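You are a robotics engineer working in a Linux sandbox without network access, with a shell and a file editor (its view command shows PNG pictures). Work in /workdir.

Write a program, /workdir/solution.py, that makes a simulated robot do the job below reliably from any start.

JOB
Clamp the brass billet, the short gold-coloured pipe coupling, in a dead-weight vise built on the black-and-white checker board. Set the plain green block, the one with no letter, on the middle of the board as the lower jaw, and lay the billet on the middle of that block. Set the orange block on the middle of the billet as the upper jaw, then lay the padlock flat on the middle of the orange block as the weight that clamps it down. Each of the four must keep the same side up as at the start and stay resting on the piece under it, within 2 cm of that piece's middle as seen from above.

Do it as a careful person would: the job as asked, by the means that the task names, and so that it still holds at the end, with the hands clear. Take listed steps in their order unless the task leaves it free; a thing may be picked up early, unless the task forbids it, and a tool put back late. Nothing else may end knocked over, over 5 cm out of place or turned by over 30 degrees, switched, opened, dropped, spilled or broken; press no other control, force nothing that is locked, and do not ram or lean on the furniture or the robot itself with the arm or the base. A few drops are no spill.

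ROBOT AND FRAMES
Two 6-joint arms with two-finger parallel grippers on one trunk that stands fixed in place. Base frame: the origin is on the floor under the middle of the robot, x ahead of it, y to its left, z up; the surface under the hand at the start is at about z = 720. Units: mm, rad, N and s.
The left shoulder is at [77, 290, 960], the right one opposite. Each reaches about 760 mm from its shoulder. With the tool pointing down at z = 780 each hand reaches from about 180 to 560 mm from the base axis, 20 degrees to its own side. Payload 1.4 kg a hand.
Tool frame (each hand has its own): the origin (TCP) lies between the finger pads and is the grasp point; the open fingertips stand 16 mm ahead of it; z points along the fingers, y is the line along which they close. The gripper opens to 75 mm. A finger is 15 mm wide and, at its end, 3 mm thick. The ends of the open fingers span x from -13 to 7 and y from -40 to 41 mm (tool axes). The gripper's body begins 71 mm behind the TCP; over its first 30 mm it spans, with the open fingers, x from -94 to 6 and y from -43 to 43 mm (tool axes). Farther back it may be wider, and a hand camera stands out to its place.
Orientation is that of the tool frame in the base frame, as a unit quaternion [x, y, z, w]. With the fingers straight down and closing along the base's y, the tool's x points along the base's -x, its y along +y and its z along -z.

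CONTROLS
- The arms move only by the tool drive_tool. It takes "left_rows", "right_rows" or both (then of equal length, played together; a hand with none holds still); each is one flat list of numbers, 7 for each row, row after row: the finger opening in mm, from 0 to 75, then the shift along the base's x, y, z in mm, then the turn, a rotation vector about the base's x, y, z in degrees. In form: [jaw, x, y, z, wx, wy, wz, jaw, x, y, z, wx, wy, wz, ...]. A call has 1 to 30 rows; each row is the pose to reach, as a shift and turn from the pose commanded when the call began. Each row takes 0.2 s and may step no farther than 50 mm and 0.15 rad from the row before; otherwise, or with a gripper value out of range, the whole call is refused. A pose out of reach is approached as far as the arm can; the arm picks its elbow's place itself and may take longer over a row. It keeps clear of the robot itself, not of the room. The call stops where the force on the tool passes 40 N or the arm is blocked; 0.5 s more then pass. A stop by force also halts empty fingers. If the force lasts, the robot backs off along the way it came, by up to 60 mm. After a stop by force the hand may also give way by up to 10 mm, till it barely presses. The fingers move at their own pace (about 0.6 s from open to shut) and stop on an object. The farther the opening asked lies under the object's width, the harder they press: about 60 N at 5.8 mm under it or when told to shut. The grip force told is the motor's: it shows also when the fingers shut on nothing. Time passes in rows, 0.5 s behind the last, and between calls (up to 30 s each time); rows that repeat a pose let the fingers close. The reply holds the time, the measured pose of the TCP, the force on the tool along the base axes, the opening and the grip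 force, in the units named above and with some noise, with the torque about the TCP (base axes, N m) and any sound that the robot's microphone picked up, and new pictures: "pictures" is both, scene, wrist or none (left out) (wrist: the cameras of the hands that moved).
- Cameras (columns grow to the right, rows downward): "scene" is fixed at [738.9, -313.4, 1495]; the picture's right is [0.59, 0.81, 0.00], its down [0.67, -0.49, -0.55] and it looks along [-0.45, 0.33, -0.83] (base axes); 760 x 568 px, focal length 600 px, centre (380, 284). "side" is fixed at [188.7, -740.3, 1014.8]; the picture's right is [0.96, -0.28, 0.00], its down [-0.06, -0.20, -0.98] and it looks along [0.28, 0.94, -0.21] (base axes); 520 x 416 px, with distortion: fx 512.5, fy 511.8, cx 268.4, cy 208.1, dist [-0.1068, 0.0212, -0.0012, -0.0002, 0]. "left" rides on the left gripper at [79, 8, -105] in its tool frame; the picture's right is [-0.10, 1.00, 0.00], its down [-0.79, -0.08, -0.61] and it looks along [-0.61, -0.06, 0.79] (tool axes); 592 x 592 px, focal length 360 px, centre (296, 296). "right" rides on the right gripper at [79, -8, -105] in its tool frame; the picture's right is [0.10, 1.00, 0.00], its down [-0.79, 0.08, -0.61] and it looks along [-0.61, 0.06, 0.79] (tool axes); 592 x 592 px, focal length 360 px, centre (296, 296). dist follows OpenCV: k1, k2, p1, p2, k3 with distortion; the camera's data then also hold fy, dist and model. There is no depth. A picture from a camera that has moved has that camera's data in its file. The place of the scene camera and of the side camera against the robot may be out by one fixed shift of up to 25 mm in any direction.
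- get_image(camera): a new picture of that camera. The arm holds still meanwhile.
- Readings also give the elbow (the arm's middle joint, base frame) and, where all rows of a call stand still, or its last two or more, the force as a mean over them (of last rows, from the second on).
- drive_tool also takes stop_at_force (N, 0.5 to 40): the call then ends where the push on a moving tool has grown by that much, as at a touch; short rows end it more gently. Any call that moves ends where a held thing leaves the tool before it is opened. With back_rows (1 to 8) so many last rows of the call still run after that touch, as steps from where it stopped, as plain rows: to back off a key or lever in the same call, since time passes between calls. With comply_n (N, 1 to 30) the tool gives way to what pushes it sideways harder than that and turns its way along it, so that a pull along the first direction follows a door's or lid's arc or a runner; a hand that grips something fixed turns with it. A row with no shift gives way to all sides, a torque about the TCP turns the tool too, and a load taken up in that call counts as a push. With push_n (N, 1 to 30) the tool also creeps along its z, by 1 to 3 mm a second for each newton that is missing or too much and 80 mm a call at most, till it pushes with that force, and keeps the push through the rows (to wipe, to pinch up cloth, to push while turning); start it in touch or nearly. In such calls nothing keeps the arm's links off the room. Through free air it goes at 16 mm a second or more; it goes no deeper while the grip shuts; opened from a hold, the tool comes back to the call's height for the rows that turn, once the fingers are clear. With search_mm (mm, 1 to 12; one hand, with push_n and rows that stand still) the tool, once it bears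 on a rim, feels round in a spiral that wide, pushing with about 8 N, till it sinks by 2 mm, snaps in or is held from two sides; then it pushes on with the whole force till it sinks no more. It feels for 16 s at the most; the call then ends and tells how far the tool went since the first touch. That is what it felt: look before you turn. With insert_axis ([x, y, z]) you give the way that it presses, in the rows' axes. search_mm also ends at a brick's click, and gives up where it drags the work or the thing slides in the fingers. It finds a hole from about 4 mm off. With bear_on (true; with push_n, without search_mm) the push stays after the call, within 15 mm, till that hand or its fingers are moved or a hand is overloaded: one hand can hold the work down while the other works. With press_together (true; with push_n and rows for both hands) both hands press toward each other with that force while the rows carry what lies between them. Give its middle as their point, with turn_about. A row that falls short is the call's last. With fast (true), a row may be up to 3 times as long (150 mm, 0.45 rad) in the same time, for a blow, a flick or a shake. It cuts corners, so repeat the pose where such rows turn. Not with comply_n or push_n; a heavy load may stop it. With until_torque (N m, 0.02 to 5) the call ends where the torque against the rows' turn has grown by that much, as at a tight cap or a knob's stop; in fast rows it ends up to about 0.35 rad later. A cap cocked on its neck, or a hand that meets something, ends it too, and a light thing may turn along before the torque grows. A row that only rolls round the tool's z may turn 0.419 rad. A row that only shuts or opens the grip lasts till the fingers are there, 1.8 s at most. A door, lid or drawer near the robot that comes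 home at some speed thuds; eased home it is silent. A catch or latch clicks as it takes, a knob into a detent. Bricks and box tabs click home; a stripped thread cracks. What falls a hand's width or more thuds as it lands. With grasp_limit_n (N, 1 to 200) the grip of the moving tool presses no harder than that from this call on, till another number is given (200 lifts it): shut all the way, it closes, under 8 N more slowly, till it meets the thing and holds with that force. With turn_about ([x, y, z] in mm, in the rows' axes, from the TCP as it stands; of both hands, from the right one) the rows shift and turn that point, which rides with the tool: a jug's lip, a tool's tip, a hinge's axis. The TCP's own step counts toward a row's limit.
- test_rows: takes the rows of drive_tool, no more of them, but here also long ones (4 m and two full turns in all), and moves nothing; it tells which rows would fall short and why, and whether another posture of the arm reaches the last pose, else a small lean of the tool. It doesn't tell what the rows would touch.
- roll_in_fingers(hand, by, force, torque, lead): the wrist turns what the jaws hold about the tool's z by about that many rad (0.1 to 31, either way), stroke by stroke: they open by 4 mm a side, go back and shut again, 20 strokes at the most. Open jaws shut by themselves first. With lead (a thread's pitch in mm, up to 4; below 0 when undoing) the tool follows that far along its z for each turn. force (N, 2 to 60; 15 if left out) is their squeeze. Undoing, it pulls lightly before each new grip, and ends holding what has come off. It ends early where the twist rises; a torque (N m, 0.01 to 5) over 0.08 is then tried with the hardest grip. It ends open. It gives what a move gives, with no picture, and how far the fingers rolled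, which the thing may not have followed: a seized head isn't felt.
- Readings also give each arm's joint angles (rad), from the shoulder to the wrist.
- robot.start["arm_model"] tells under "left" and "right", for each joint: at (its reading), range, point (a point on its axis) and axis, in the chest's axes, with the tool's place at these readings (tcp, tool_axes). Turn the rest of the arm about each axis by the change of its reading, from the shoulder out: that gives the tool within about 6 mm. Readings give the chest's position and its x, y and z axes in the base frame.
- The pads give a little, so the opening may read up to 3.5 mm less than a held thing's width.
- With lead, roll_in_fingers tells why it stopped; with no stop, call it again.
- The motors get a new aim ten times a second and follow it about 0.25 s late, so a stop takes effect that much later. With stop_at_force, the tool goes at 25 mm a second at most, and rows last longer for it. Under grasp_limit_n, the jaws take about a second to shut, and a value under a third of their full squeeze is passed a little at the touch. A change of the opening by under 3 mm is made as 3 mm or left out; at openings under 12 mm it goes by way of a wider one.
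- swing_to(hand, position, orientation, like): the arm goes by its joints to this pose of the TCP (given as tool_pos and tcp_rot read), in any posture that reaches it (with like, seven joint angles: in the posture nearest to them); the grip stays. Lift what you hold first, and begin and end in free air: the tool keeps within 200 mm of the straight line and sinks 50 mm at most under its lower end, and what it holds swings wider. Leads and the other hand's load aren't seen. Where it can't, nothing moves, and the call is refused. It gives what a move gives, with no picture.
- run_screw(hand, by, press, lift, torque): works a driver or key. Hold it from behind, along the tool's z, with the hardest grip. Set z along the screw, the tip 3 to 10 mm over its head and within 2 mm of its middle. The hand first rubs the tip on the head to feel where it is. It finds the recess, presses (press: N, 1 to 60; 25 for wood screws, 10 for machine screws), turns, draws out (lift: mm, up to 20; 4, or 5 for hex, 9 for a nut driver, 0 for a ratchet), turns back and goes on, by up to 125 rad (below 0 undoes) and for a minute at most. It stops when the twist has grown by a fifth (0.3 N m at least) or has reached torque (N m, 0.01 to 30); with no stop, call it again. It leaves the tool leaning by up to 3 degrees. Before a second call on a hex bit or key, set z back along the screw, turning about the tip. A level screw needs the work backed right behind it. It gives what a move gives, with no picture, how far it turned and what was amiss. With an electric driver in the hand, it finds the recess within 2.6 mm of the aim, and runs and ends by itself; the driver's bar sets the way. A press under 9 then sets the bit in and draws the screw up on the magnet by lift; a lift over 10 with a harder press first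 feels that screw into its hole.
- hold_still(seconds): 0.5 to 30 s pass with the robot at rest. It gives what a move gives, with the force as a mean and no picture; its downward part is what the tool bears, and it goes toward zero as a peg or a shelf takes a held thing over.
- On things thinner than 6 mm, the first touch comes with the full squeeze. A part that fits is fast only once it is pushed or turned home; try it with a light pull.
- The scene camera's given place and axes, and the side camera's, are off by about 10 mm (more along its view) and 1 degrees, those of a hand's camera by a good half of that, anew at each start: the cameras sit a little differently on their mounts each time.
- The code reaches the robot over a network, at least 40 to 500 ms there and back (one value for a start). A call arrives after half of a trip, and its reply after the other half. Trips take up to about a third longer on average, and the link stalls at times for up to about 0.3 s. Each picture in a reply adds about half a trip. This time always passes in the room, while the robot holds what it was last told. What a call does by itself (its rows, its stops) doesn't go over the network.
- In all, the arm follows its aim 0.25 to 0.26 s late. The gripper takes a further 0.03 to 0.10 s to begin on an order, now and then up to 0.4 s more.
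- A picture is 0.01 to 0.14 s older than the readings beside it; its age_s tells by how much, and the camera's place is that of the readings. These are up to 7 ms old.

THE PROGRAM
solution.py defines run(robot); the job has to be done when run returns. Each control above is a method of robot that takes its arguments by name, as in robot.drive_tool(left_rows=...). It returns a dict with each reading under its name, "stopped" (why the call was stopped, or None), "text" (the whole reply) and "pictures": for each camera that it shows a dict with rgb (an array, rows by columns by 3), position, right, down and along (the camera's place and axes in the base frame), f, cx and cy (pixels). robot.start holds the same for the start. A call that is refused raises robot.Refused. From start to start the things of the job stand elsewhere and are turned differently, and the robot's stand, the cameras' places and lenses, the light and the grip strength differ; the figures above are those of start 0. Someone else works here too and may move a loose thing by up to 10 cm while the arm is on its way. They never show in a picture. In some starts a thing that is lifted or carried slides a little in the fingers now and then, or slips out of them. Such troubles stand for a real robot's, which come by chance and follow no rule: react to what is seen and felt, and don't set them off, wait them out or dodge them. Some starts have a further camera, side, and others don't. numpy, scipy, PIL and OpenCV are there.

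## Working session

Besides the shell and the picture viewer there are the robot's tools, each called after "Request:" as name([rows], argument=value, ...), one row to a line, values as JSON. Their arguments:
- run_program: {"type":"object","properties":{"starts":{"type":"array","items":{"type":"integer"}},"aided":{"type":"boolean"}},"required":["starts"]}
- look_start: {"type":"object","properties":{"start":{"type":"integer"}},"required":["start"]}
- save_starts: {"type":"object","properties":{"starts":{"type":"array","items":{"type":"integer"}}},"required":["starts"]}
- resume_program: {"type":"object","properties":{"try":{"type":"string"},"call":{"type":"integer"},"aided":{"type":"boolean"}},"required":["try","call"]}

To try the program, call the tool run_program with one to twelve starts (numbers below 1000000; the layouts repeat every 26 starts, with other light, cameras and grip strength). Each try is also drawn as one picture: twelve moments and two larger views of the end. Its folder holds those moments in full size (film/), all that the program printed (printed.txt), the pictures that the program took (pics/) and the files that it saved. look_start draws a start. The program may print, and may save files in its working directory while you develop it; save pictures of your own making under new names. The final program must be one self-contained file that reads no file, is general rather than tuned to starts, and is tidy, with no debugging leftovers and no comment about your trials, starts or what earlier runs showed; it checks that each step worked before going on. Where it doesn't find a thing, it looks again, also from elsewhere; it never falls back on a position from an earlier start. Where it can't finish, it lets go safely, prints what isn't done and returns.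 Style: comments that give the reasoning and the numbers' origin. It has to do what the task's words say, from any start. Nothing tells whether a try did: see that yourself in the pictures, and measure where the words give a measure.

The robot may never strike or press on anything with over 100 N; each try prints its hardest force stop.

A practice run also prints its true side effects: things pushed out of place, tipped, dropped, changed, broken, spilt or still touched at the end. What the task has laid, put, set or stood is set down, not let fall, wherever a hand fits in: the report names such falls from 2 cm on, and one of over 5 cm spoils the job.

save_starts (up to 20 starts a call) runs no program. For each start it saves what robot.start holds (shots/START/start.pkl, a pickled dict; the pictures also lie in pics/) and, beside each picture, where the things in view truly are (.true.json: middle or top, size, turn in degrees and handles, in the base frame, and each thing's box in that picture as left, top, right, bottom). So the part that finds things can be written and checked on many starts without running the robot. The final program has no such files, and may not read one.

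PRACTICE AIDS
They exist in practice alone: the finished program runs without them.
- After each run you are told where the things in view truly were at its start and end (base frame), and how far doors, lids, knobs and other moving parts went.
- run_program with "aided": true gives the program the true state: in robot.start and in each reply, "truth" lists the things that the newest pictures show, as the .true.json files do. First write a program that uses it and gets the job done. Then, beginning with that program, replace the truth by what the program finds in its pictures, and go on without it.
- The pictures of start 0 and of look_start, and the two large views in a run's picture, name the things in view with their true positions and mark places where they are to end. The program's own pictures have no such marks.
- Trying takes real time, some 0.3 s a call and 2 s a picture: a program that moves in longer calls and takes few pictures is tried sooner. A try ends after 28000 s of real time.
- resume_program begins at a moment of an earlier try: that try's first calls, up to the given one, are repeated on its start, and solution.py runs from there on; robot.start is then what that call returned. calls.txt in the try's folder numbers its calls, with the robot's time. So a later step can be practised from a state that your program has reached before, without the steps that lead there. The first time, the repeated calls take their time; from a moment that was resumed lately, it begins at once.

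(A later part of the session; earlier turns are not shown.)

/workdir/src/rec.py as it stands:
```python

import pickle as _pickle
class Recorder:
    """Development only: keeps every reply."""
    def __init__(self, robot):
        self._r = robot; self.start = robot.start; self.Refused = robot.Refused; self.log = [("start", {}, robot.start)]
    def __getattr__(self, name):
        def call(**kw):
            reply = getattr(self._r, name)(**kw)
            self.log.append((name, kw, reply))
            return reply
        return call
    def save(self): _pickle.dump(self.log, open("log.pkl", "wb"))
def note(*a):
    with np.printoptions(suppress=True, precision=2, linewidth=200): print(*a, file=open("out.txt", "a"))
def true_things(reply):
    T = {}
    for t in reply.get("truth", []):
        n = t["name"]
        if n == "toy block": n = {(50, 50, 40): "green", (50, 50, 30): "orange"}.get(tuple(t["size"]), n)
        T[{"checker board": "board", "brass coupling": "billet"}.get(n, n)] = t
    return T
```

View /workdir/viz/a.png

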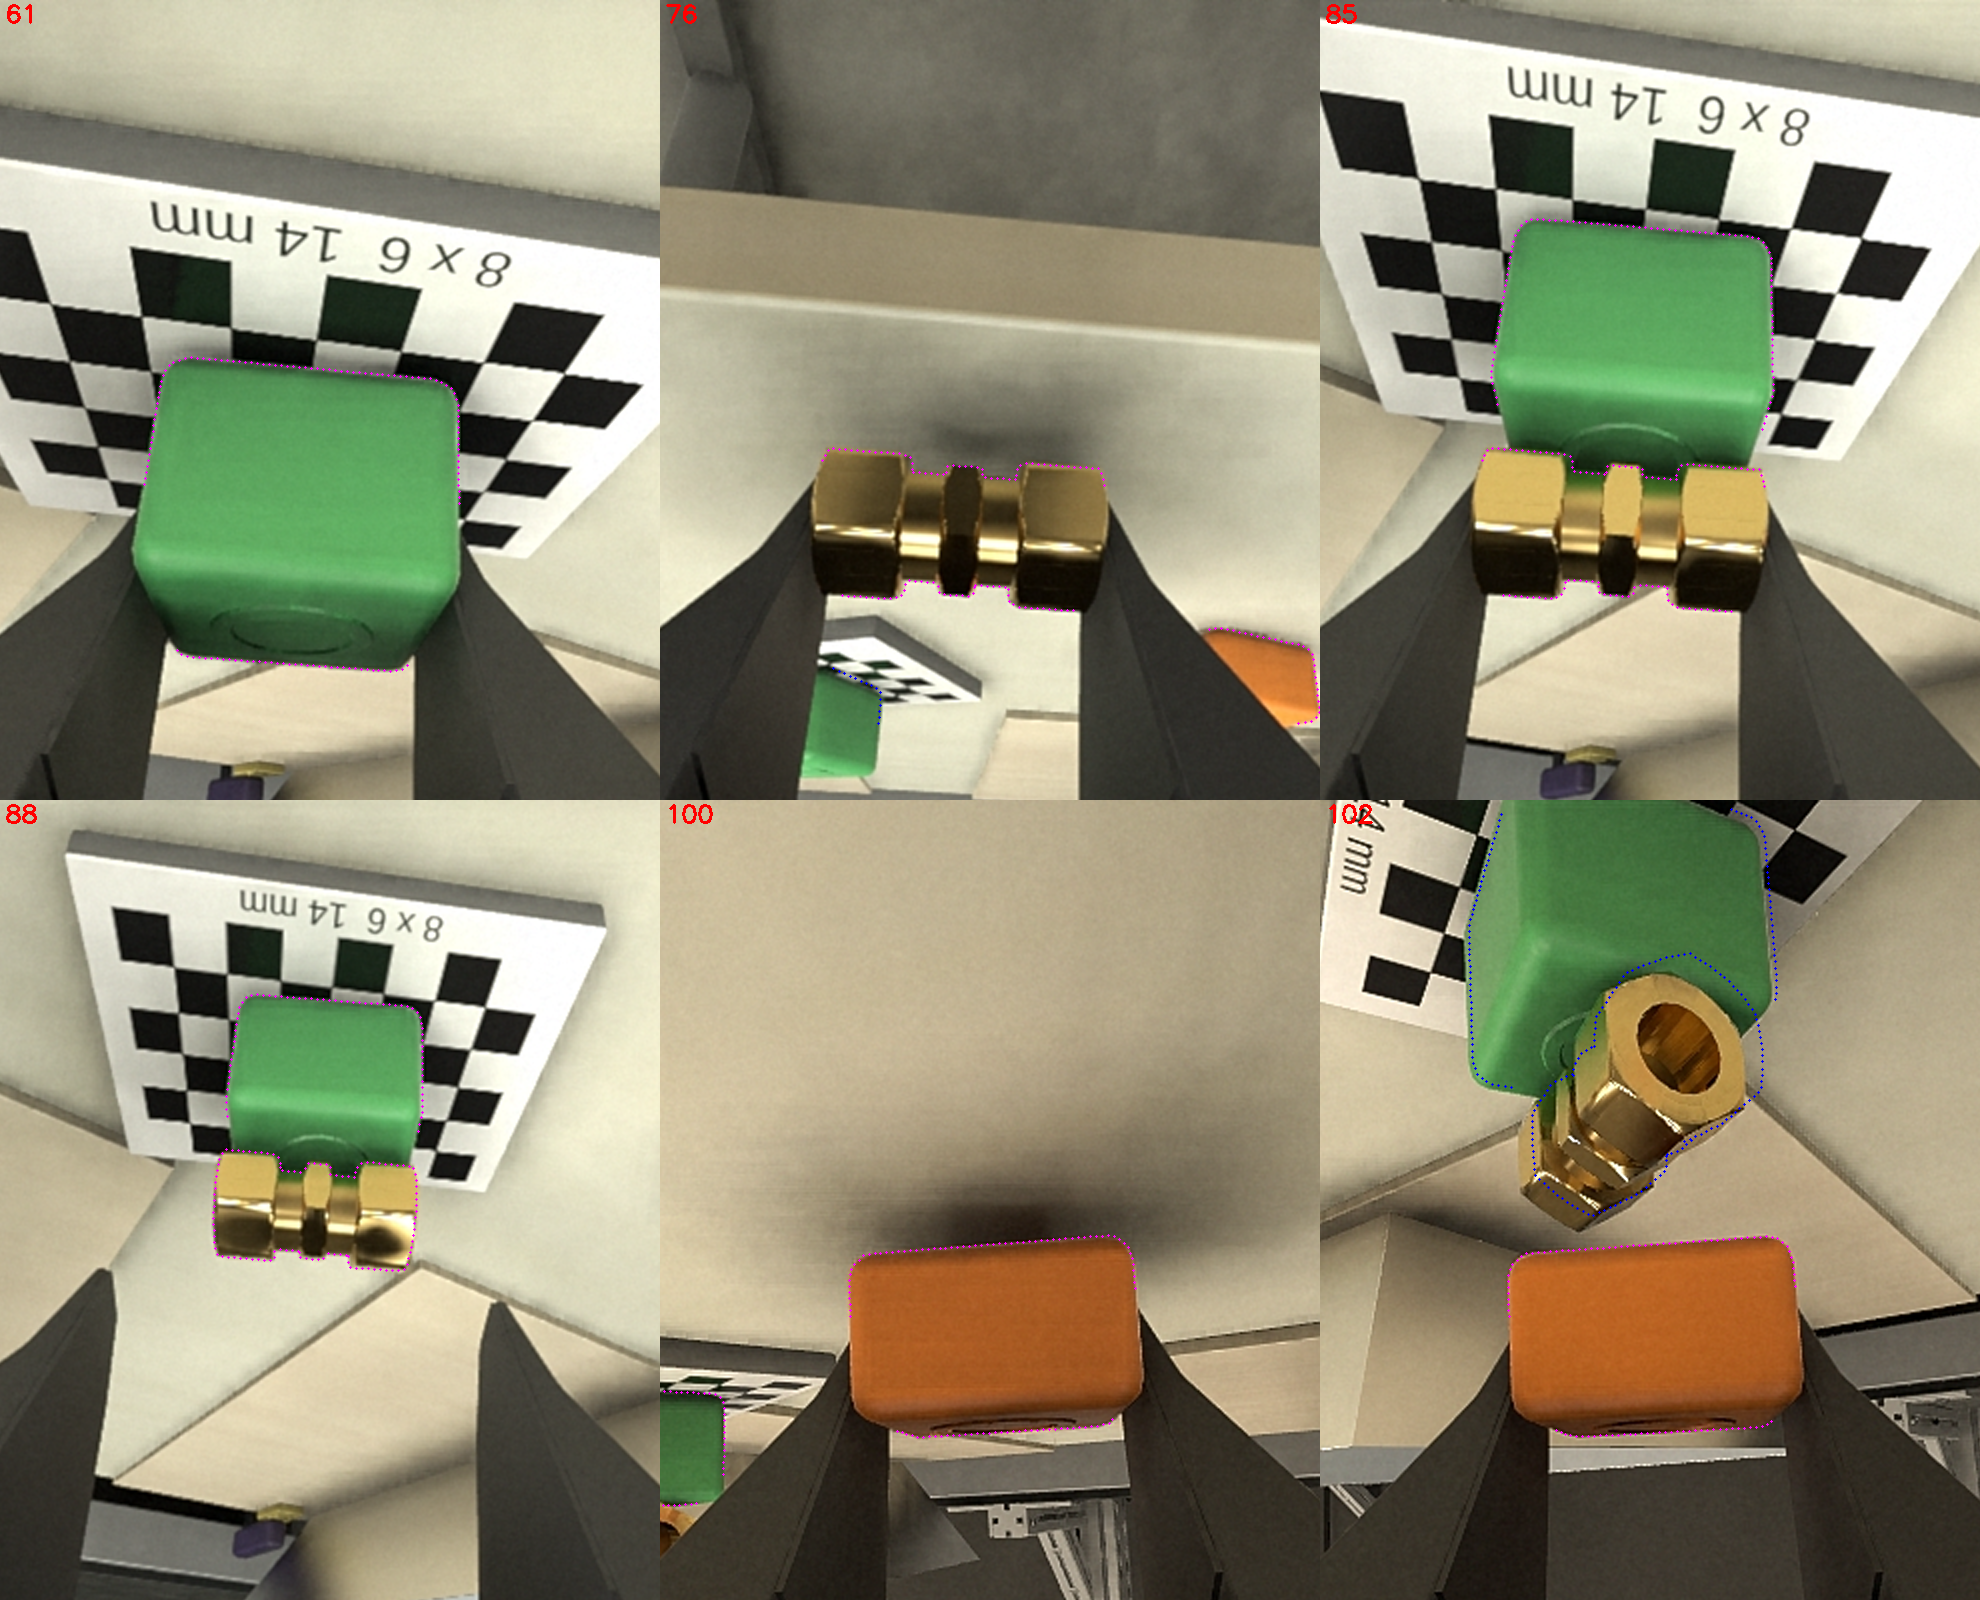

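```bash
cd /workdir && ls && wc -l src/*.py && cat build.sh && cat src/p1_geom.py src/p2_shapes.py src/p3_view.py
```

```text
__pycache__
a1.py
a2.py
a3.py
a4.py
a5.py
a6.py
a7.py
a8.py
build.sh
cal1.pkl
cal4.pkl
cal6.pkl
corners.pkl
devlib.py
exp1_body.py
exp2_body.py
exp3_body.py
f1.py
f2.py
f3.py
f4.py
g1.py
g10.py
g11.py
g2.py
g3.py
g4.py
g5.pkl
g5.py
g6.py
g7.py
g8.py
g9.py
joints.py
kin.py
lib.py
pics
r1.py
runs
shapes_dev.py
sheet.py
shots
show.py
solution.py
src
start0
truth_all.txt
views.pkl
viz
   54 src/dev.py
   72 src/p1_geom.py
   71 src/p2_shapes.py
  159 src/p3_view.py
  217 src/p4_arm.py
  102 src/p5_board.py
  176 src/p6_table.py
  103 src/p7_plan.py
  245 src/p8_job.py
   22 src/rec.py
 1221 total
#!/bin/sh
cd /workdir
if [ "$1" = final ]; then cat src/p*.py > solution.py; else cat src/p*.py src/rec.py src/dev.py $1 > solution.py; fi
python3 -m py_compile solution.py
import itertools

import cv2
import numpy as np
from scipy.optimize import least_squares
from scipy.spatial import ConvexHull
from scipy.spatial.transform import Rotation

DEG = np.pi / 180
UP = np.array([0.0, 0.0, 1.0])
TABLE = 720.0


# ---------------------------------------------------------------- poses (4 x 4 matrices, mm)

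def pose(xyz=(0, 0, 0), turn=(0, 0, 0)):
    """Pose from a position and a rotation vector or matrix."""
    T = np.eye(4)
    turn = np.asarray(turn, float)
    T[:3, :3] = turn if turn.ndim == 2 else cv2.Rodrigues(turn)[0]
    T[:3, 3] = xyz
    return T


def inv(T):
    return pose(-T[:3, :3].T @ T[:3, 3], T[:3, :3].T)


def apply(T, points):
    return np.asarray(points, float) @ T[:3, :3].T + T[:3, 3]


def rotvec(R):
    return Rotation.from_matrix(R).as_rotvec()


def nearest_rotation(M):
    u, _, vt = np.linalg.svd(M)
    return u @ vt


def difference(A, B):
    """Shift and turn, in base axes, that take pose B to pose A."""
    return np.r_[A[:3, 3] - B[:3, 3], rotvec(A[:3, :3] @ B[:3, :3].T)]


def moved(T, step):
    """T shifted by step[:3] and turned about its own origin by step[3:], in base axes."""
    step = np.r_[step, 0, 0, 0][:6].astype(float)
    return pose(T[:3, 3] + step[:3], cv2.Rodrigues(step[3:])[0] @ T[:3, :3])


def level(xyz, yaw):
    return pose(xyz, (0, 0, yaw))


def yaw_of(T):
    return np.arctan2(T[1, 0] - T[0, 1], T[0, 0] + T[1, 1])


def lean_of(T):
    return np.arccos(np.clip(T[2, 2], -1, 1))


def wrap(angle, period=2 * np.pi):
    return (angle + period / 2) % period - period / 2


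def tool_axes(yaw, tilt):
    """Fingers down, then tipped forward by tilt, forward being the heading yaw; they close level."""
    return cv2.Rodrigues(UP * yaw)[0] @ cv2.Rodrigues(np.array([0, -tilt, 0.0]))[0] @ np.diag([-1.0, 1, -1])


# ---------------------------------------------------------------- shapes (unions of convex parts)

def rounded_box(size, corner, edge):
    """Box about the origin, its upright edges rounded by corner and the others by edge."""
    x, y, z = np.array(size) / 2
    points = []
    for a, b in itertools.product(np.linspace(0, np.pi / 2, 5), np.linspace(0, np.pi / 2, 4)):
        r = corner - edge + edge * np.cos(b)
        points.append([x - corner + r * np.cos(a), y - corner + r * np.sin(a), z - edge + edge * np.sin(b)])
    return np.concatenate([np.array(points) * s for s in itertools.product((-1, 1), repeat=3)])


def box_corners(low, high):
    return np.array(list(itertools.product(*zip(low, high))), float)


def finger_parts(opening):
    """Tip and root of both fingers in the tool frame, measured in the hand cameras' pictures."""
    knee = [[6.5, 7.7, -11.5], [6.5, 0, -11.5], [-4.5, 0, 16]]
    tip = np.array(knee + [[6.5, 0, 16], [6.5, 2.7, 16], [-3, 2.7, 16]])
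    root = np.array(knee + [[6.5, 25.9, -55], [6.5, 0, -55], [-64, 0, -55]])
    return [(part + [0, opening / 2, 0]) * [1, side, 1] for side in (1, -1) for part in (tip, root)]


# What the hand camera sees of the fingers' bases and the gripper's body.
PALM = box_corners((-94, -70, -100), (8, 70, -50))

def hex_nut(y0, y1, flats, chamfer):
    """Hexagon along y with a corner up, its corners turned off at both ends."""
    a = np.arange(24) * np.pi / 12
    r = flats / 2 / np.cos(a % (np.pi / 3) - np.pi / 6)
    cut = chamfer * (r - r.min()) / np.ptp(r)
    rings = [(y0 + 0 * a, r.min()), (y0 + cut, r), (y1 - cut, r), (y1 + 0 * a, r.min())]
    return np.concatenate([np.c_[k * np.sin(a), y, k * np.cos(a)] for y, k in rings])


def tube(y0, y1, radius):
    a = np.arange(24) * np.pi / 12
    return np.concatenate([np.c_[radius * np.sin(a), y + 0 * a, radius * np.cos(a)] for y in (y0, y1)])


class Piece:
    """One of the four. Its origin is its balance point, at half height; the fingers close along its y.

    parts is what shows in its material's colour, low and high bound all of it, and that
    outline repeats when it is turned by period.
    """

    def __init__(self, name, material, parts, low, high, period):
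        self.name, self.material, self.parts, self.period = name, material, parts, period
        self.box = box_corners(low, high)
        self.width, self.height = high[1] - low[1], high[2] - low[2]
        self.shape = (material, parts)

    def at(self, T):
        return [apply(T, part) for part in self.parts]


# Sizes as measured in the hand cameras' pictures, with the board's squares for scale.
GREEN = Piece("green block", "green", [rounded_box((50, 50, 40), 5, 4.5)], (-25, -25, -20), (25, 25, 20), np.pi / 2)
BILLET = Piece("billet", "brass", [hex_nut(10.6, 26, 26.8, 1.2), hex_nut(-26, -10.6, 26.8, 1.2),
                                   hex_nut(-3.4, 3.4, 24.1, 0.7), tube(-10.6, 10.6, 10.6)],
               (-15.5, -26, -13.5), (15.5, 26, 13.5), np.pi)
ORANGE = Piece("orange block", "orange", [rounded_box((50, 50, 30), 5, 4.5)], (-25, -25, -15), (25, 25, 15), np.pi / 2)
# The steel shackle sticks out along x, and draws the balance point 3 mm out of the brass body's middle.
PADLOCK = Piece("padlock", "brass", [rounded_box((36, 40, 15.3), 4.4, 2) - [3, 0, 0]], (-21, -20, -7.6), (41, 20, 7.6), np.pi)
SHACKLE = np.array([[28 + 10 * np.cos(a), 10 * np.sin(a), 0] for a in np.linspace(-2, 2, 15)])
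PIECES = [GREEN, BILLET, ORANGE, PADLOCK]



# ---------------------------------------------------------------- pictures

class View:
    """A picture with its camera's pose, and how much each pixel looks like each material."""

    def __init__(self, picture, camera, fingers=()):
        self.camera, self.to_camera = camera, inv(camera)
        self.f = picture["f"]
        self.centre = np.array([picture["cx"], picture["cy"]]) - 0.5
        self.rgb = picture["rgb"].astype(np.float32)
        self.grey = self.rgb.mean(axis=2)
        self.fingers = list(fingers)
        # Logarithms of colour ratios don't depend on brightness, and the pale table gives
        # the camera's colour cast. As (red/green, green/blue), green paint then lies near
        # (-0.55, 0.37), orange paint near (0.48, 0.6), brass near (0.15, 0.35).
        log = np.log(cv2.GaussianBlur(self.rgb, (0, 0), 0.7) + 10)
        rg, gb = log[..., 0] - log[..., 1], log[..., 1] - log[..., 2]
        pale = (self.grey >= np.percentile(self.grey, 60)) & (np.hypot(rg, gb) < 0.3)
        rg, gb = rg - np.median(rg[pale]), gb - np.median(gb[pale])
        self.white = float(np.median(self.grey[pale]))
        self.masks = {
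            "green": ramp(-rg, 0.05, 0.45),
            "orange": ramp(rg, 0.2, 0.42),
            "brass": ramp(gb, 0.05, 0.3) * ramp(rg, -0.15, -0.02) * ramp(-rg, -0.42, -0.28),
            "bin": ramp(-rg - gb, 0.06, 0.18) * (self.grey > 0.3 * self.white),
            "dark": ramp(-self.grey / self.white, -0.75, -0.35),
        }

    def project(self, points):
        p = apply(self.to_camera, points)
        return self.f * p[..., :2] / np.maximum(p[..., 2:], 1.0) + self.centre

    def on_plane(self, pixels, z):
        """Where the rays of these pixels meet the level plane at height z (NaN if they don't)."""
        xy = (np.asarray(pixels, float) - self.centre) / self.f
        ray = np.concatenate([xy, np.ones_like(xy[..., :1])], axis=-1) @ self.camera[:3, :3].T
        drop = np.where(ray[..., 2:] < -0.03, ray[..., 2:], np.nan)
        return self.camera[:3, 3] + ray * (z - self.camera[2, 3]) / drop

    def within(self, pixels, margin=0):
        size = np.array(self.grey.shape[::-1])
        return np.all((pixels >= margin) & (pixels <= size - 1 - margin), axis=-1)

    def cover(self, parts, grow=0):
        """Mask of the pixels that these convex parts (in the base frame) take up."""
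        mask = np.zeros(self.grey.shape, np.uint8)
        for part in parts:
            if apply(self.to_camera, part)[:, 2].min() > 5:
                hull = cv2.convexHull(np.round(self.project(part) * 8).astype(np.int32))
                cv2.fillConvexPoly(mask, hull, 1, shift=3)
        return cv2.dilate(mask, np.ones((2 * grow + 1,) * 2, np.uint8)) if grow else mask


def ramp(x, low, high):
    return np.clip((x - low) / (high - low), 0, 1).astype(np.float32)


def sample(image, pixels):
    xy = np.atleast_3d(pixels).astype(np.float32) if pixels.ndim == 3 else pixels[None].astype(np.float32)
    values = cv2.remap(image, xy, None, cv2.INTER_LINEAR, borderMode=cv2.BORDER_REPLICATE)
    return values if pixels.ndim == 3 else values[0]


def outline(view, parts, hidden):
    """Points on the silhouette of a union of convex parts, every 3 px.

    Gives them in space and in the picture, their outward normals, and the share of the
    silhouette that is neither hidden nor out of the picture.
    """
    rims, hulls = [], []
    for part in parts:
        flat = view.project(part)
        ring = cv2.convexHull(flat.astype(np.float32), returnPoints=False)[:, 0]
        if cv2.contourArea(flat[ring].astype(np.float32), oriented=True) < 0:
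            ring = ring[::-1]
        side = np.roll(flat[ring], -1, axis=0) - flat[ring]
        length = np.linalg.norm(side, axis=1) + 1e-9
        normal = np.c_[side[:, 1], -side[:, 0]] / length[:, None]
        run = np.r_[0, np.cumsum(length)]
        at = np.arange(1.5, run[-1], max(3.0, run[-1] / 400))
        k = np.searchsorted(run, at) - 1
        share = ((at - run[k]) / length[k])[:, None]
        rims.append((part[ring[k]] * (1 - share) + part[np.roll(ring, -1)[k]] * share, normal[k]))
        hulls.append((normal, np.sum(normal * flat[ring], axis=1)))
    points, normals = (np.concatenate(x) for x in zip(*rims))
    pixels = view.project(points)
    outer = np.ones(len(points), bool)
    for normal, offset in hulls:
        outer &= ((pixels + 2.5 * normals) @ normal.T - offset).max(axis=1) > 0
    seen = outer & view.within(pixels, 4) & (apply(view.to_camera, points)[:, 2] > 20)
    if seen.any():
        seen &= sample(hidden, pixels) == 0
    return points[seen], pixels[seen], normals[seen], seen.sum() / max(outer.sum(), 1)


def find_edges(view, material, pixels, normals, reach):
    """Along each normal, the distance in px to where the material ends, and how clear that is.

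    The material's mask picks the edge; the steepest change of colour beside it, which
    the mask's thresholds don't bias, then places it to a fraction of a pixel.
    """
    along = np.arange(-2 * reach - 10, 2 * reach + 11) * 0.5
    line = pixels[:, None] + along[None, :, None] * normals[:, None]
    kernel = np.r_[np.ones(7), 0, -np.ones(7)][None].astype(np.float32) / 7
    step = cv2.filter2D(sample(view.masks[material], line), -1, kernel)
    score = np.where(np.abs(along) <= reach, step - 0.25 * np.abs(along) / max(reach, 6), -9)
    rows, best = np.arange(len(pixels)), score.argmax(axis=1)
    colour = sample(view.rgb, line)
    slope = np.zeros_like(step)
    slope[:, 1:-1] = np.sum((colour[:, 2:] - colour[:, :-2]) ** 2, axis=2)
    near = np.abs(along - along[best][:, None]) <= 1.5
    peak = np.where(near, slope, -1).argmax(axis=1)
    weight = np.where(np.abs(along - along[peak][:, None]) <= 1.0, slope, 0) + 1e-9
    return weight @ along / weight.sum(axis=1), ramp(step[rows, best], 0.1, 0.4)


class Fit:
    """A fitted pose. seen: share of the outline in view; match: share of that on an edge."""

    def __init__(self, T, seen=0.0, match=0.0):
        self.T, self.seen, self.match = T, seen, match


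def fit(view, shapes, guess, spread, hiders=(), reach=16, axes=np.eye(3)):
    """Move a rigid set of (material, convex parts) from the guess till its outline meets the picture's.

    spread holds the guess's standard deviations: shift in mm and turn in rad, along the given axes.
    Later shapes may hide earlier ones, and hiders (convex parts in the base frame) hide all.
    """
    T, result = guess, Fit(guess)
    both = np.kron(np.eye(2), axes)
    prior = both @ np.diag(1 / np.square(spread)) @ both.T
    fixed = view.cover(hiders, 3)
    for radius in [r for r in (40, 40, 26, 26, 16, 16, 10, 10, 6, 6, 4, 3, 3, 3) if r <= reach]:
        hidden, found, seen = fixed, [], []
        for k, (material, parts) in reversed(list(enumerate(shapes))):
            parts = [apply(T, part) for part in parts]
            points, pixels, normals, share = outline(view, parts, hidden)
            seen.append(share)
            if len(points):
                found.append((points, normals) + find_edges(view, material, pixels, normals, radius))
            if k:
                hidden = hidden | view.cover(parts, 3)
        if sum(len(f[0]) for f in found) < 10:
            return Fit(guess)
        points, normals, miss, clear = (np.concatenate(x) for x in zip(*found))
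        p = apply(view.to_camera, points)
        pull = np.c_[normals, -np.sum(normals * p[:, :2], axis=1) / p[:, 2]] * view.f / p[:, 2:]
        pull = pull @ view.camera[:3, :3].T
        J = np.c_[pull, np.cross(points - T[:3, 3], pull)]
        step, drift = np.zeros(6), difference(guess, T)
        for scale in (radius / 2, radius / 3, radius / 4):
            weight = clear / (1 + ((miss - J @ step) / scale) ** 2) ** 2 / max(1.0, scale) ** 2
            step = np.linalg.solve(J.T @ (J * weight[:, None]) + prior, J.T @ (weight * miss) + prior @ drift)
        T = moved(T, step)
        result = Fit(T, max(seen), np.mean((np.abs(miss - J @ step) < 1.5) & (clear > 0.5)))
    return result
```

```bash
cd /workdir && cat src/p4_arm.py src/p5_board.py
```

```text
# ---------------------------------------------------------------- one arm

class Trouble(Exception):
    """A step did not work; the caller looks again and tries anew."""


class Arm:
    """Kinematics and motion of one arm. All poses are true ones, not those that the motors read."""

    JOINTS = [0, 1, 3, 4, 5, 6]   # the third of the seven listed joints is fixed
    # The two joints that gravity doesn't hold to one side have play: the link trails the motor by this much.
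    PLAY = np.array([0.19, 0, 0, 0, 0, 0.09]) * DEG

    def __init__(self, robot, side):
        self.robot, self.side = robot, side
        model, chest = robot.start["arm_model"][side], np.array(robot.start["chest position"])
        self.zero = np.array(model["at"])[self.JOINTS]
        self.limits = np.array(model["range"])[self.JOINTS].T
        self.points = np.array(model["point"])[self.JOINTS] + chest
        self.axes = np.array(model["axis"])[self.JOINTS]
        self.axes /= np.linalg.norm(self.axes, axis=1)[:, None]
        self.tool_at_zero = pose(model["tcp"] + chest, nearest_rotation(np.array(model["tool_axes"]).T))
        self.base = self.points[0, :2]
        # Six joint offsets, the sag of the three joints that bear the arm, and the lean of its stand.
        self.errors = np.zeros(11)
        # Each joint stops short of its command by a bias and, against its motion, a lag of
        # about half a degree. A Kalman filter for each joint keeps learning both.
        self.friction = np.c_[np.zeros(6), np.array([0.3, 0.65, 0.6, 0.5, 0.3, 0.4]) * DEG + self.PLAY]
        self.doubt = np.tile(np.eye(2) * (0.3 * DEG) ** 2, (6, 1, 1))
        self.lead = np.zeros(6)
        self.jaw = 75.0
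        self.read(robot.start)
        self.command = self.reading
        self.mount = inv(self.reading) @ camera_pose(robot.start["pictures"][side])

    def chain(self, q):
        """The tool's pose, and a point on each joint's axis and its direction."""
        R, t, points, axes = np.eye(3), np.zeros(3), [], []
        for point, axis, angle in zip(self.points, self.axes, q - self.zero):
            points.append(R @ point + t)
            axes.append(R @ axis)
            R = R @ cv2.Rodrigues(axis * angle)[0]
            t = points[-1] - R @ point
        return pose(t, R) @ self.tool_at_zero, np.array(points), np.array(axes)

    def solve(self, T, q):
        """Joint angles for the tool pose T, by damped Newton steps from q; None if out of reach."""
        for _ in range(30):
            now, points, axes = self.chain(q)
            turn = cv2.Rodrigues(T[:3, :3] @ now[:3, :3].T)[0][:, 0]
            miss = np.r_[T[:3, 3] - now[:3, 3], 200 * turn]
            if miss @ miss < 1e-3:
                return q
            J = np.vstack([np.cross(axes, now[:3, 3] - points).T, 200 * axes.T])
            step = np.linalg.solve(J.T @ J + 20 * np.eye(6), J.T @ miss)
            q = np.clip(q + step * min(1.0, 0.5 / np.abs(step).max()), *self.limits)
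        return None

    def heading(self, point):
        return np.arctan2(point[1] - self.base[1], point[0] - self.base[0])

    def posture(self, T):
        """Joint angles for T, or None where they would lie at a joint's end or the elbow is near straight."""
        if np.linalg.norm(apply(T, [-43, 0, -166]) - self.points[1]) > 620:
            return None
        turn = self.heading(apply(T, [-43, 0, -166])) * self.axes[0, 2]
        q = self.solve(inv(self.stand(self.errors)) @ T, np.array([turn, 0.7, 1.4, 0.7, np.pi / 2, 0.0]))
        if q is None:
            return None
        read = q - self.error(q, self.errors)
        roomy = np.all((read > self.limits[0] + 0.05) & (read < self.limits[1] - 0.05))
        # The elbow is straight at 0.24 rad; near that, friction's dead band grows large at the tool.
        return q if roomy and min(q[2], read[2]) > 0.55 else None

    def error(self, q, errors):
        """True minus read joint angles. The sag goes with the tool's lever about the joint."""
        T, points, axes = self.chain(q)
        lever = np.sum(np.cross(UP, T[:3, 3] - points[1:4]) * axes[1:4], axis=1) / 500
        return errors[:6] + np.r_[0, errors[6:9] * lever, 0, 0]

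    def stand(self, errors):
        return pose(self.points[0], (errors[9], errors[10], 0)) @ pose(-self.points[0])

    def true_pose(self, q, errors):
        return self.stand(errors) @ self.chain(q + self.error(q, errors))[0]

    def read(self, reply):
        self.reading = pose(reply[self.side + "_tool_pos"], Rotation.from_quat(reply[self.side + "_tcp_rot"]).as_matrix())
        q = np.array(reply[self.side + "_joint angles"])[self.JOINTS]
        finer = self.solve(self.reading, q)
        self.q = (q if finer is None else finer) - self.PLAY * self.lead
        self.opening = reply[self.side + "_opening"]
        self.grip_force = reply[self.side + "_finger_force"]

    @property
    def tool(self):
        return self.true_pose(self.q, self.errors)

    def drive(self, commands, jaws):
        """Send poses in the motors' terms, 30 rows to a call. Tells whether all were run through."""
        for k in range(0, len(commands), 30):
            rows = []
            for T, jaw in zip(commands[k:k + 30], jaws[k:k + 30]):
                step = difference(T, self.command)
                rows += [float(x) for x in (jaw, *step[:3], *step[3:] / DEG)]
            reply = self.robot.drive_tool(**{self.side + "_rows": rows}, pictures="none")
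            self.read(reply)
            self.command, self.jaw = T, jaw
            if reply["stopped"] or "out of reach" in reply["text"]:
                self.command, self.lead = self.reading, np.zeros(6)
                self.expect_new_load()
                return False
        return True

    def expect_new_load(self):
        self.doubt[:, 0, 0] += (0.5 * DEG) ** 2

    def follow(self, path, pace=28.0, learn=True):
        """Move through these poses at up to pace mm a row, each joint led by its friction's lag."""
        q = self.q + self.error(self.q, self.errors)
        commands = []
        for T in timed([self.tool] + list(path), pace):
            ahead = self.solve(inv(self.stand(self.errors)) @ T, q)
            if ahead is None:
                raise Trouble("a pose is out of reach")
            # The lead changes sides once a joint has to turn back by 0.1 degrees.
            self.lead = np.clip(self.lead + (ahead - q) / (0.05 * DEG), -1, 1)
            q = ahead
            aim = q - self.error(q, self.errors) + self.friction[:, 0] + self.friction[:, 1] * self.lead
            commands.append(self.chain(aim)[0])
        commands = within_row_limits([self.command] + commands) + commands[-1:]
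        if not self.drive(commands, [self.jaw] * len(commands)):
            raise Trouble(f"the {self.side} arm was stopped")
        if learn:
            self.learn_friction(aim - self.q)

    def learn_friction(self, shortfall):
        for j in np.flatnonzero(np.abs(self.lead) == 1):
            h = np.array([1, self.lead[j]])
            P = self.doubt[j] + np.diag([0.06 * DEG, 0.03 * DEG]) ** 2
            gain = P @ h / (h @ P @ h + (0.08 * DEG) ** 2)
            self.friction[j] += gain * np.clip(shortfall[j] - h @ self.friction[j], -DEG, DEG)
            self.friction[j, 1] = np.clip(self.friction[j, 1], 0.05 * DEG, 2 * DEG)
            self.doubt[j] = P - np.outer(gain, h @ P)

    def settle(self, T, tolerance=1.0):
        """Creep to T until the readings agree with it."""
        for _ in range(4):
            if np.linalg.norm(self.tool[:3, 3] - T[:3, 3]) <= tolerance:
                break
            self.follow([T], pace=6)

    def set_jaw(self, *openings):
        """Go through these openings, a row each, and wait for the fingers."""
        jaws = list(openings) + [openings[-1]] * 2
        if not self.drive([self.command] * len(jaws), jaws):
            raise Trouble(f"the {self.side} gripper was stopped")

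    def picture(self):
        """A picture after a still row, so that the arm is at rest and the readings fit it."""
        reply = self.robot.drive_tool(**{self.side + "_rows": [float(self.jaw)] + [0.0] * 6}, pictures="wrist")
        self.read(reply)
        return reply["pictures"][self.side]

    def look(self):
        return self.view(self.picture(), self.q)

    def view(self, picture, q):
        T = self.true_pose(q, self.errors)
        return View(picture, T @ self.mount, [apply(T, part) for part in finger_parts(self.opening) + [PALM]])

    def find_mount(self, pictures):
        """Correct the camera's place on the hand (some 5 mm off) by the open fingers' outline."""
        fits = [fit(View(picture, self.mount), [("dark", finger_parts(75.0))], np.eye(4),
                    [5, 5, 5] + [0.5 * DEG] * 3, [PALM + [4, 0, 8]], reach=40) for picture in pictures]
        steps = [difference(f.T, np.eye(4)) for f in fits if f.match > 0.7]
        if not steps:
            raise Trouble(f"the {self.side} camera does not show its fingers clearly")
        self.mount = inv(moved(np.eye(4), np.median(steps, axis=0))) @ self.mount


def camera_pose(picture):
    return pose(picture["position"], nearest_rotation(np.array([picture[k] for k in ("right", "down", "along")]).T))


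def between(A, B, share):
    return moved(A, difference(B, A) * share)


def span(A, B):
    """Length of a move in mm; a radian counts as 300 mm, which is the ratio of a row's limits."""
    step = difference(B, A)
    return max(np.linalg.norm(step[:3]), 300 * np.linalg.norm(step[3:]))


def timed(path, pace):
    """One pose a row along the path, starting and ending slowly so that the soft arm doesn't swing."""
    run = np.r_[0, np.cumsum([span(A, B) + 1e-6 for A, B in zip(path, path[1:])])]
    for count in itertools.count(1):
        k = np.arange(count)
        speeds = np.minimum(pace, np.minimum(5 * 2.0 ** np.minimum(k, 5), 1.5 * 2.0 ** np.minimum(k[::-1], 5)))
        if speeds.sum() >= run[-1]:
            break
    places = np.interp(np.cumsum(speeds) / speeds.sum() * run[-1], run, np.arange(len(path)))
    legs = np.minimum(places.astype(int), len(path) - 2)
    return [between(path[leg], path[leg + 1], place - leg) for leg, place in zip(legs, places)]


def within_row_limits(poses):
    """The poses after the first, with more put in where a step would be too long for a row."""
    rows = []
    for A, B in zip(poses, poses[1:]):
        count = int(span(A, B) // 42) + 1
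        rows += [between(A, B, (k + 1) / count) for k in range(count)]
    return rows


# ---------------------------------------------------------------- the board, and calibration on it

BOARD_SIZE = np.array([130.0, 100.0, 10.0])
BOARD_TOP = TABLE + BOARD_SIZE[2]
# Inner corners of the 8 x 6 squares of 14 mm that its label names. The pattern's middle is within
# 3 mm of the board's, and is taken for it.
BOARD_CORNERS = np.array([[14.0 * x, 14.0 * y, 0] for y in range(-2, 3) for x in range(-3, 4)])


def find_board(view, hiders=()):
    """The board's pose (of its top's middle), or None, by matching the pattern in a plan view of 2 mm a pixel.

    hiders are convex parts that cover some of it; three tenths of the pattern have to show.
    """
    x, y = np.meshgrid(np.arange(240.0, 760, 2), np.arange(-460.0, 460, 2))
    grid = np.dstack([x, y, np.full_like(x, BOARD_TOP)])
    pixels = view.project(grid)
    seen = (view.within(pixels) & (sample(view.cover(view.fingers + list(hiders), 4), pixels) == 0)).astype(np.float32)
    plan = sample(view.grey, pixels) / view.white
    ink = np.clip((cv2.blur(plan, (14, 14)) - plan) / 0.12, -1, 1) * seen
    u, v = np.meshgrid(*[np.arange(-72.0, 73, 2)] * 2)
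    best, board = 0, None
    for yaw in np.arange(0, 180, 3) * DEG:
        a, b = u * np.cos(yaw) + v * np.sin(yaw), v * np.cos(yaw) - u * np.sin(yaw)
        pattern = np.sin(a * np.pi / 14) * np.sin(b * np.pi / 14) * (np.abs(a) < 56) * (np.abs(b) < 42)
        pattern /= np.abs(pattern).sum()
        score = cv2.filter2D(ink, -1, pattern, borderType=cv2.BORDER_CONSTANT)
        shown = cv2.filter2D(seen, -1, np.abs(pattern), borderType=cv2.BORDER_CONSTANT)
        # The squares in view agree to over 0.9 in a true match, and to about 0.7 in one that is a square off.
        _, merit, _, (col, row) = cv2.minMaxLoc((score - 0.75 * shown) * (shown > 0.3))
        if merit > best:
            best, board = merit, level(grid[row, col], yaw)
    return board


def in_work_area(points):
    """Whether points lie where either hand could get at them."""
    return (points[..., 0] > 230) & (points[..., 0] < 720) & (np.abs(points[..., 1]) < 480)


def board_in_camera(view):
    """Pose of the pattern's middle in the camera's frame, z out of its face; None unless all of it shows."""
    big = cv2.resize(view.grey.astype(np.uint8), None, fx=2, fy=2, interpolation=cv2.INTER_CUBIC)
    found, corners = cv2.findChessboardCornersSB(big, (7, 5), flags=cv2.CALIB_CB_ACCURACY)
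    if not found:
        return None
    corners = (corners.reshape(-1, 2) + 0.5) / 2 - 0.5
    K = np.array([[view.f, 0, view.centre[0]], [0, view.f, view.centre[1]], [0, 0, 1]])
    _, turn, shift = cv2.solvePnP(BOARD_CORNERS, corners, K, None, flags=cv2.SOLVEPNP_IPPE)
    _, turn, shift = cv2.solvePnP(BOARD_CORNERS, corners, K, None, turn, shift, True)
    if np.abs(cv2.projectPoints(BOARD_CORNERS, turn, shift, K, None)[0][:, 0] - corners).max() > 1.0:
        return None
    T = pose(shift[:, 0], turn[:, 0])
    return T if T[:3, 2] @ T[:3, 3] < 0 else T @ pose(turn=(np.pi, 0, 0))


def fit_arm_errors(arms, sights):
    """Joint errors that make all sights (arm, read angles, board in camera) show one level board.

    Gives each arm's errors, the board's pose, and each sight's misfit in standard deviations.
    """
    def misfits(x):
        board, out = level([x[0], x[1], BOARD_TOP], x[2]), []
        for arm, q, seen in sights:
            k = 3 + 14 * arms.index(arm)
            T = arm.true_pose(q, x[k:k + 11]) @ arm.mount @ pose(turn=x[k + 11:k + 14]) @ seen
            # The joints' play leaves about 1 mm and 0.2 degrees. The pattern looks alike half turned.
            out.append(np.r_[T[:3, 3] - board[:3, 3], np.r_[T[:2, 2], wrap(yaw_of(T) - x[2], np.pi)] / (0.2 * DEG)])
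        return np.array(out)

    arm, q, seen = sights[0]
    first = arm.true_pose(q, arm.errors) @ arm.mount @ seen
    spread = np.tile(np.r_[[2.5] * 6, [1.0] * 5, [0.3] * 3] * DEG, len(arms))
    x = least_squares(lambda x: np.r_[misfits(x).ravel(), x[3:] / spread],
                      np.r_[first[:2, 3], yaw_of(first), 0 * spread], x_scale=np.r_[10, 10, DEG, spread]).x
    return x[3:].reshape(-1, 14), level([x[0], x[1], BOARD_TOP], x[2]), np.sqrt(np.mean(misfits(x) ** 2, axis=1))


def aimed(arm, point, yaw, elevation, distance, off_tool=16 * DEG):
    """Tool pose whose camera sees the point from this heading, elevation and distance.

    The line of sight is off_tool from the tool's z: 16 degrees is well clear of the fingertips (at 31).
    """
    T = pose(turn=tool_axes(yaw, np.pi / 2 - elevation - off_tool))
    sight = np.r_[np.cos(elevation) * np.array([np.cos(yaw), np.sin(yaw)]), -np.sin(elevation)]
    return moved(T, np.asarray(point) - distance * sight - apply(T, arm.mount[:3, 3]))

def calibration_poses(arm, middle):
    """Six poses above the bins' rims that look at the board, with joint angles as different as can be."""
    options = []
    for turn, elevation, distance in itertools.product((-35, -18, 0, 18, 35), (40, 50, 60, 70), (260, 320, 400)):
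        T = aimed(arm, middle, arm.heading(middle) + turn * DEG, elevation * DEG, distance)
        q = arm.posture(T) if T[2, 3] > 900 and T[0, 3] > 280 else None
        if q is not None:
            options.append((T, q))
    chosen = options[len(options) // 2:][:1]
    while 0 < len(chosen) < 6:
        chosen.append(max(options, key=lambda option: min(np.linalg.norm(option[1] - q) for _, q in chosen)))
    return [T for T, q in sorted(chosen, key=lambda option: option[1][5])]
```

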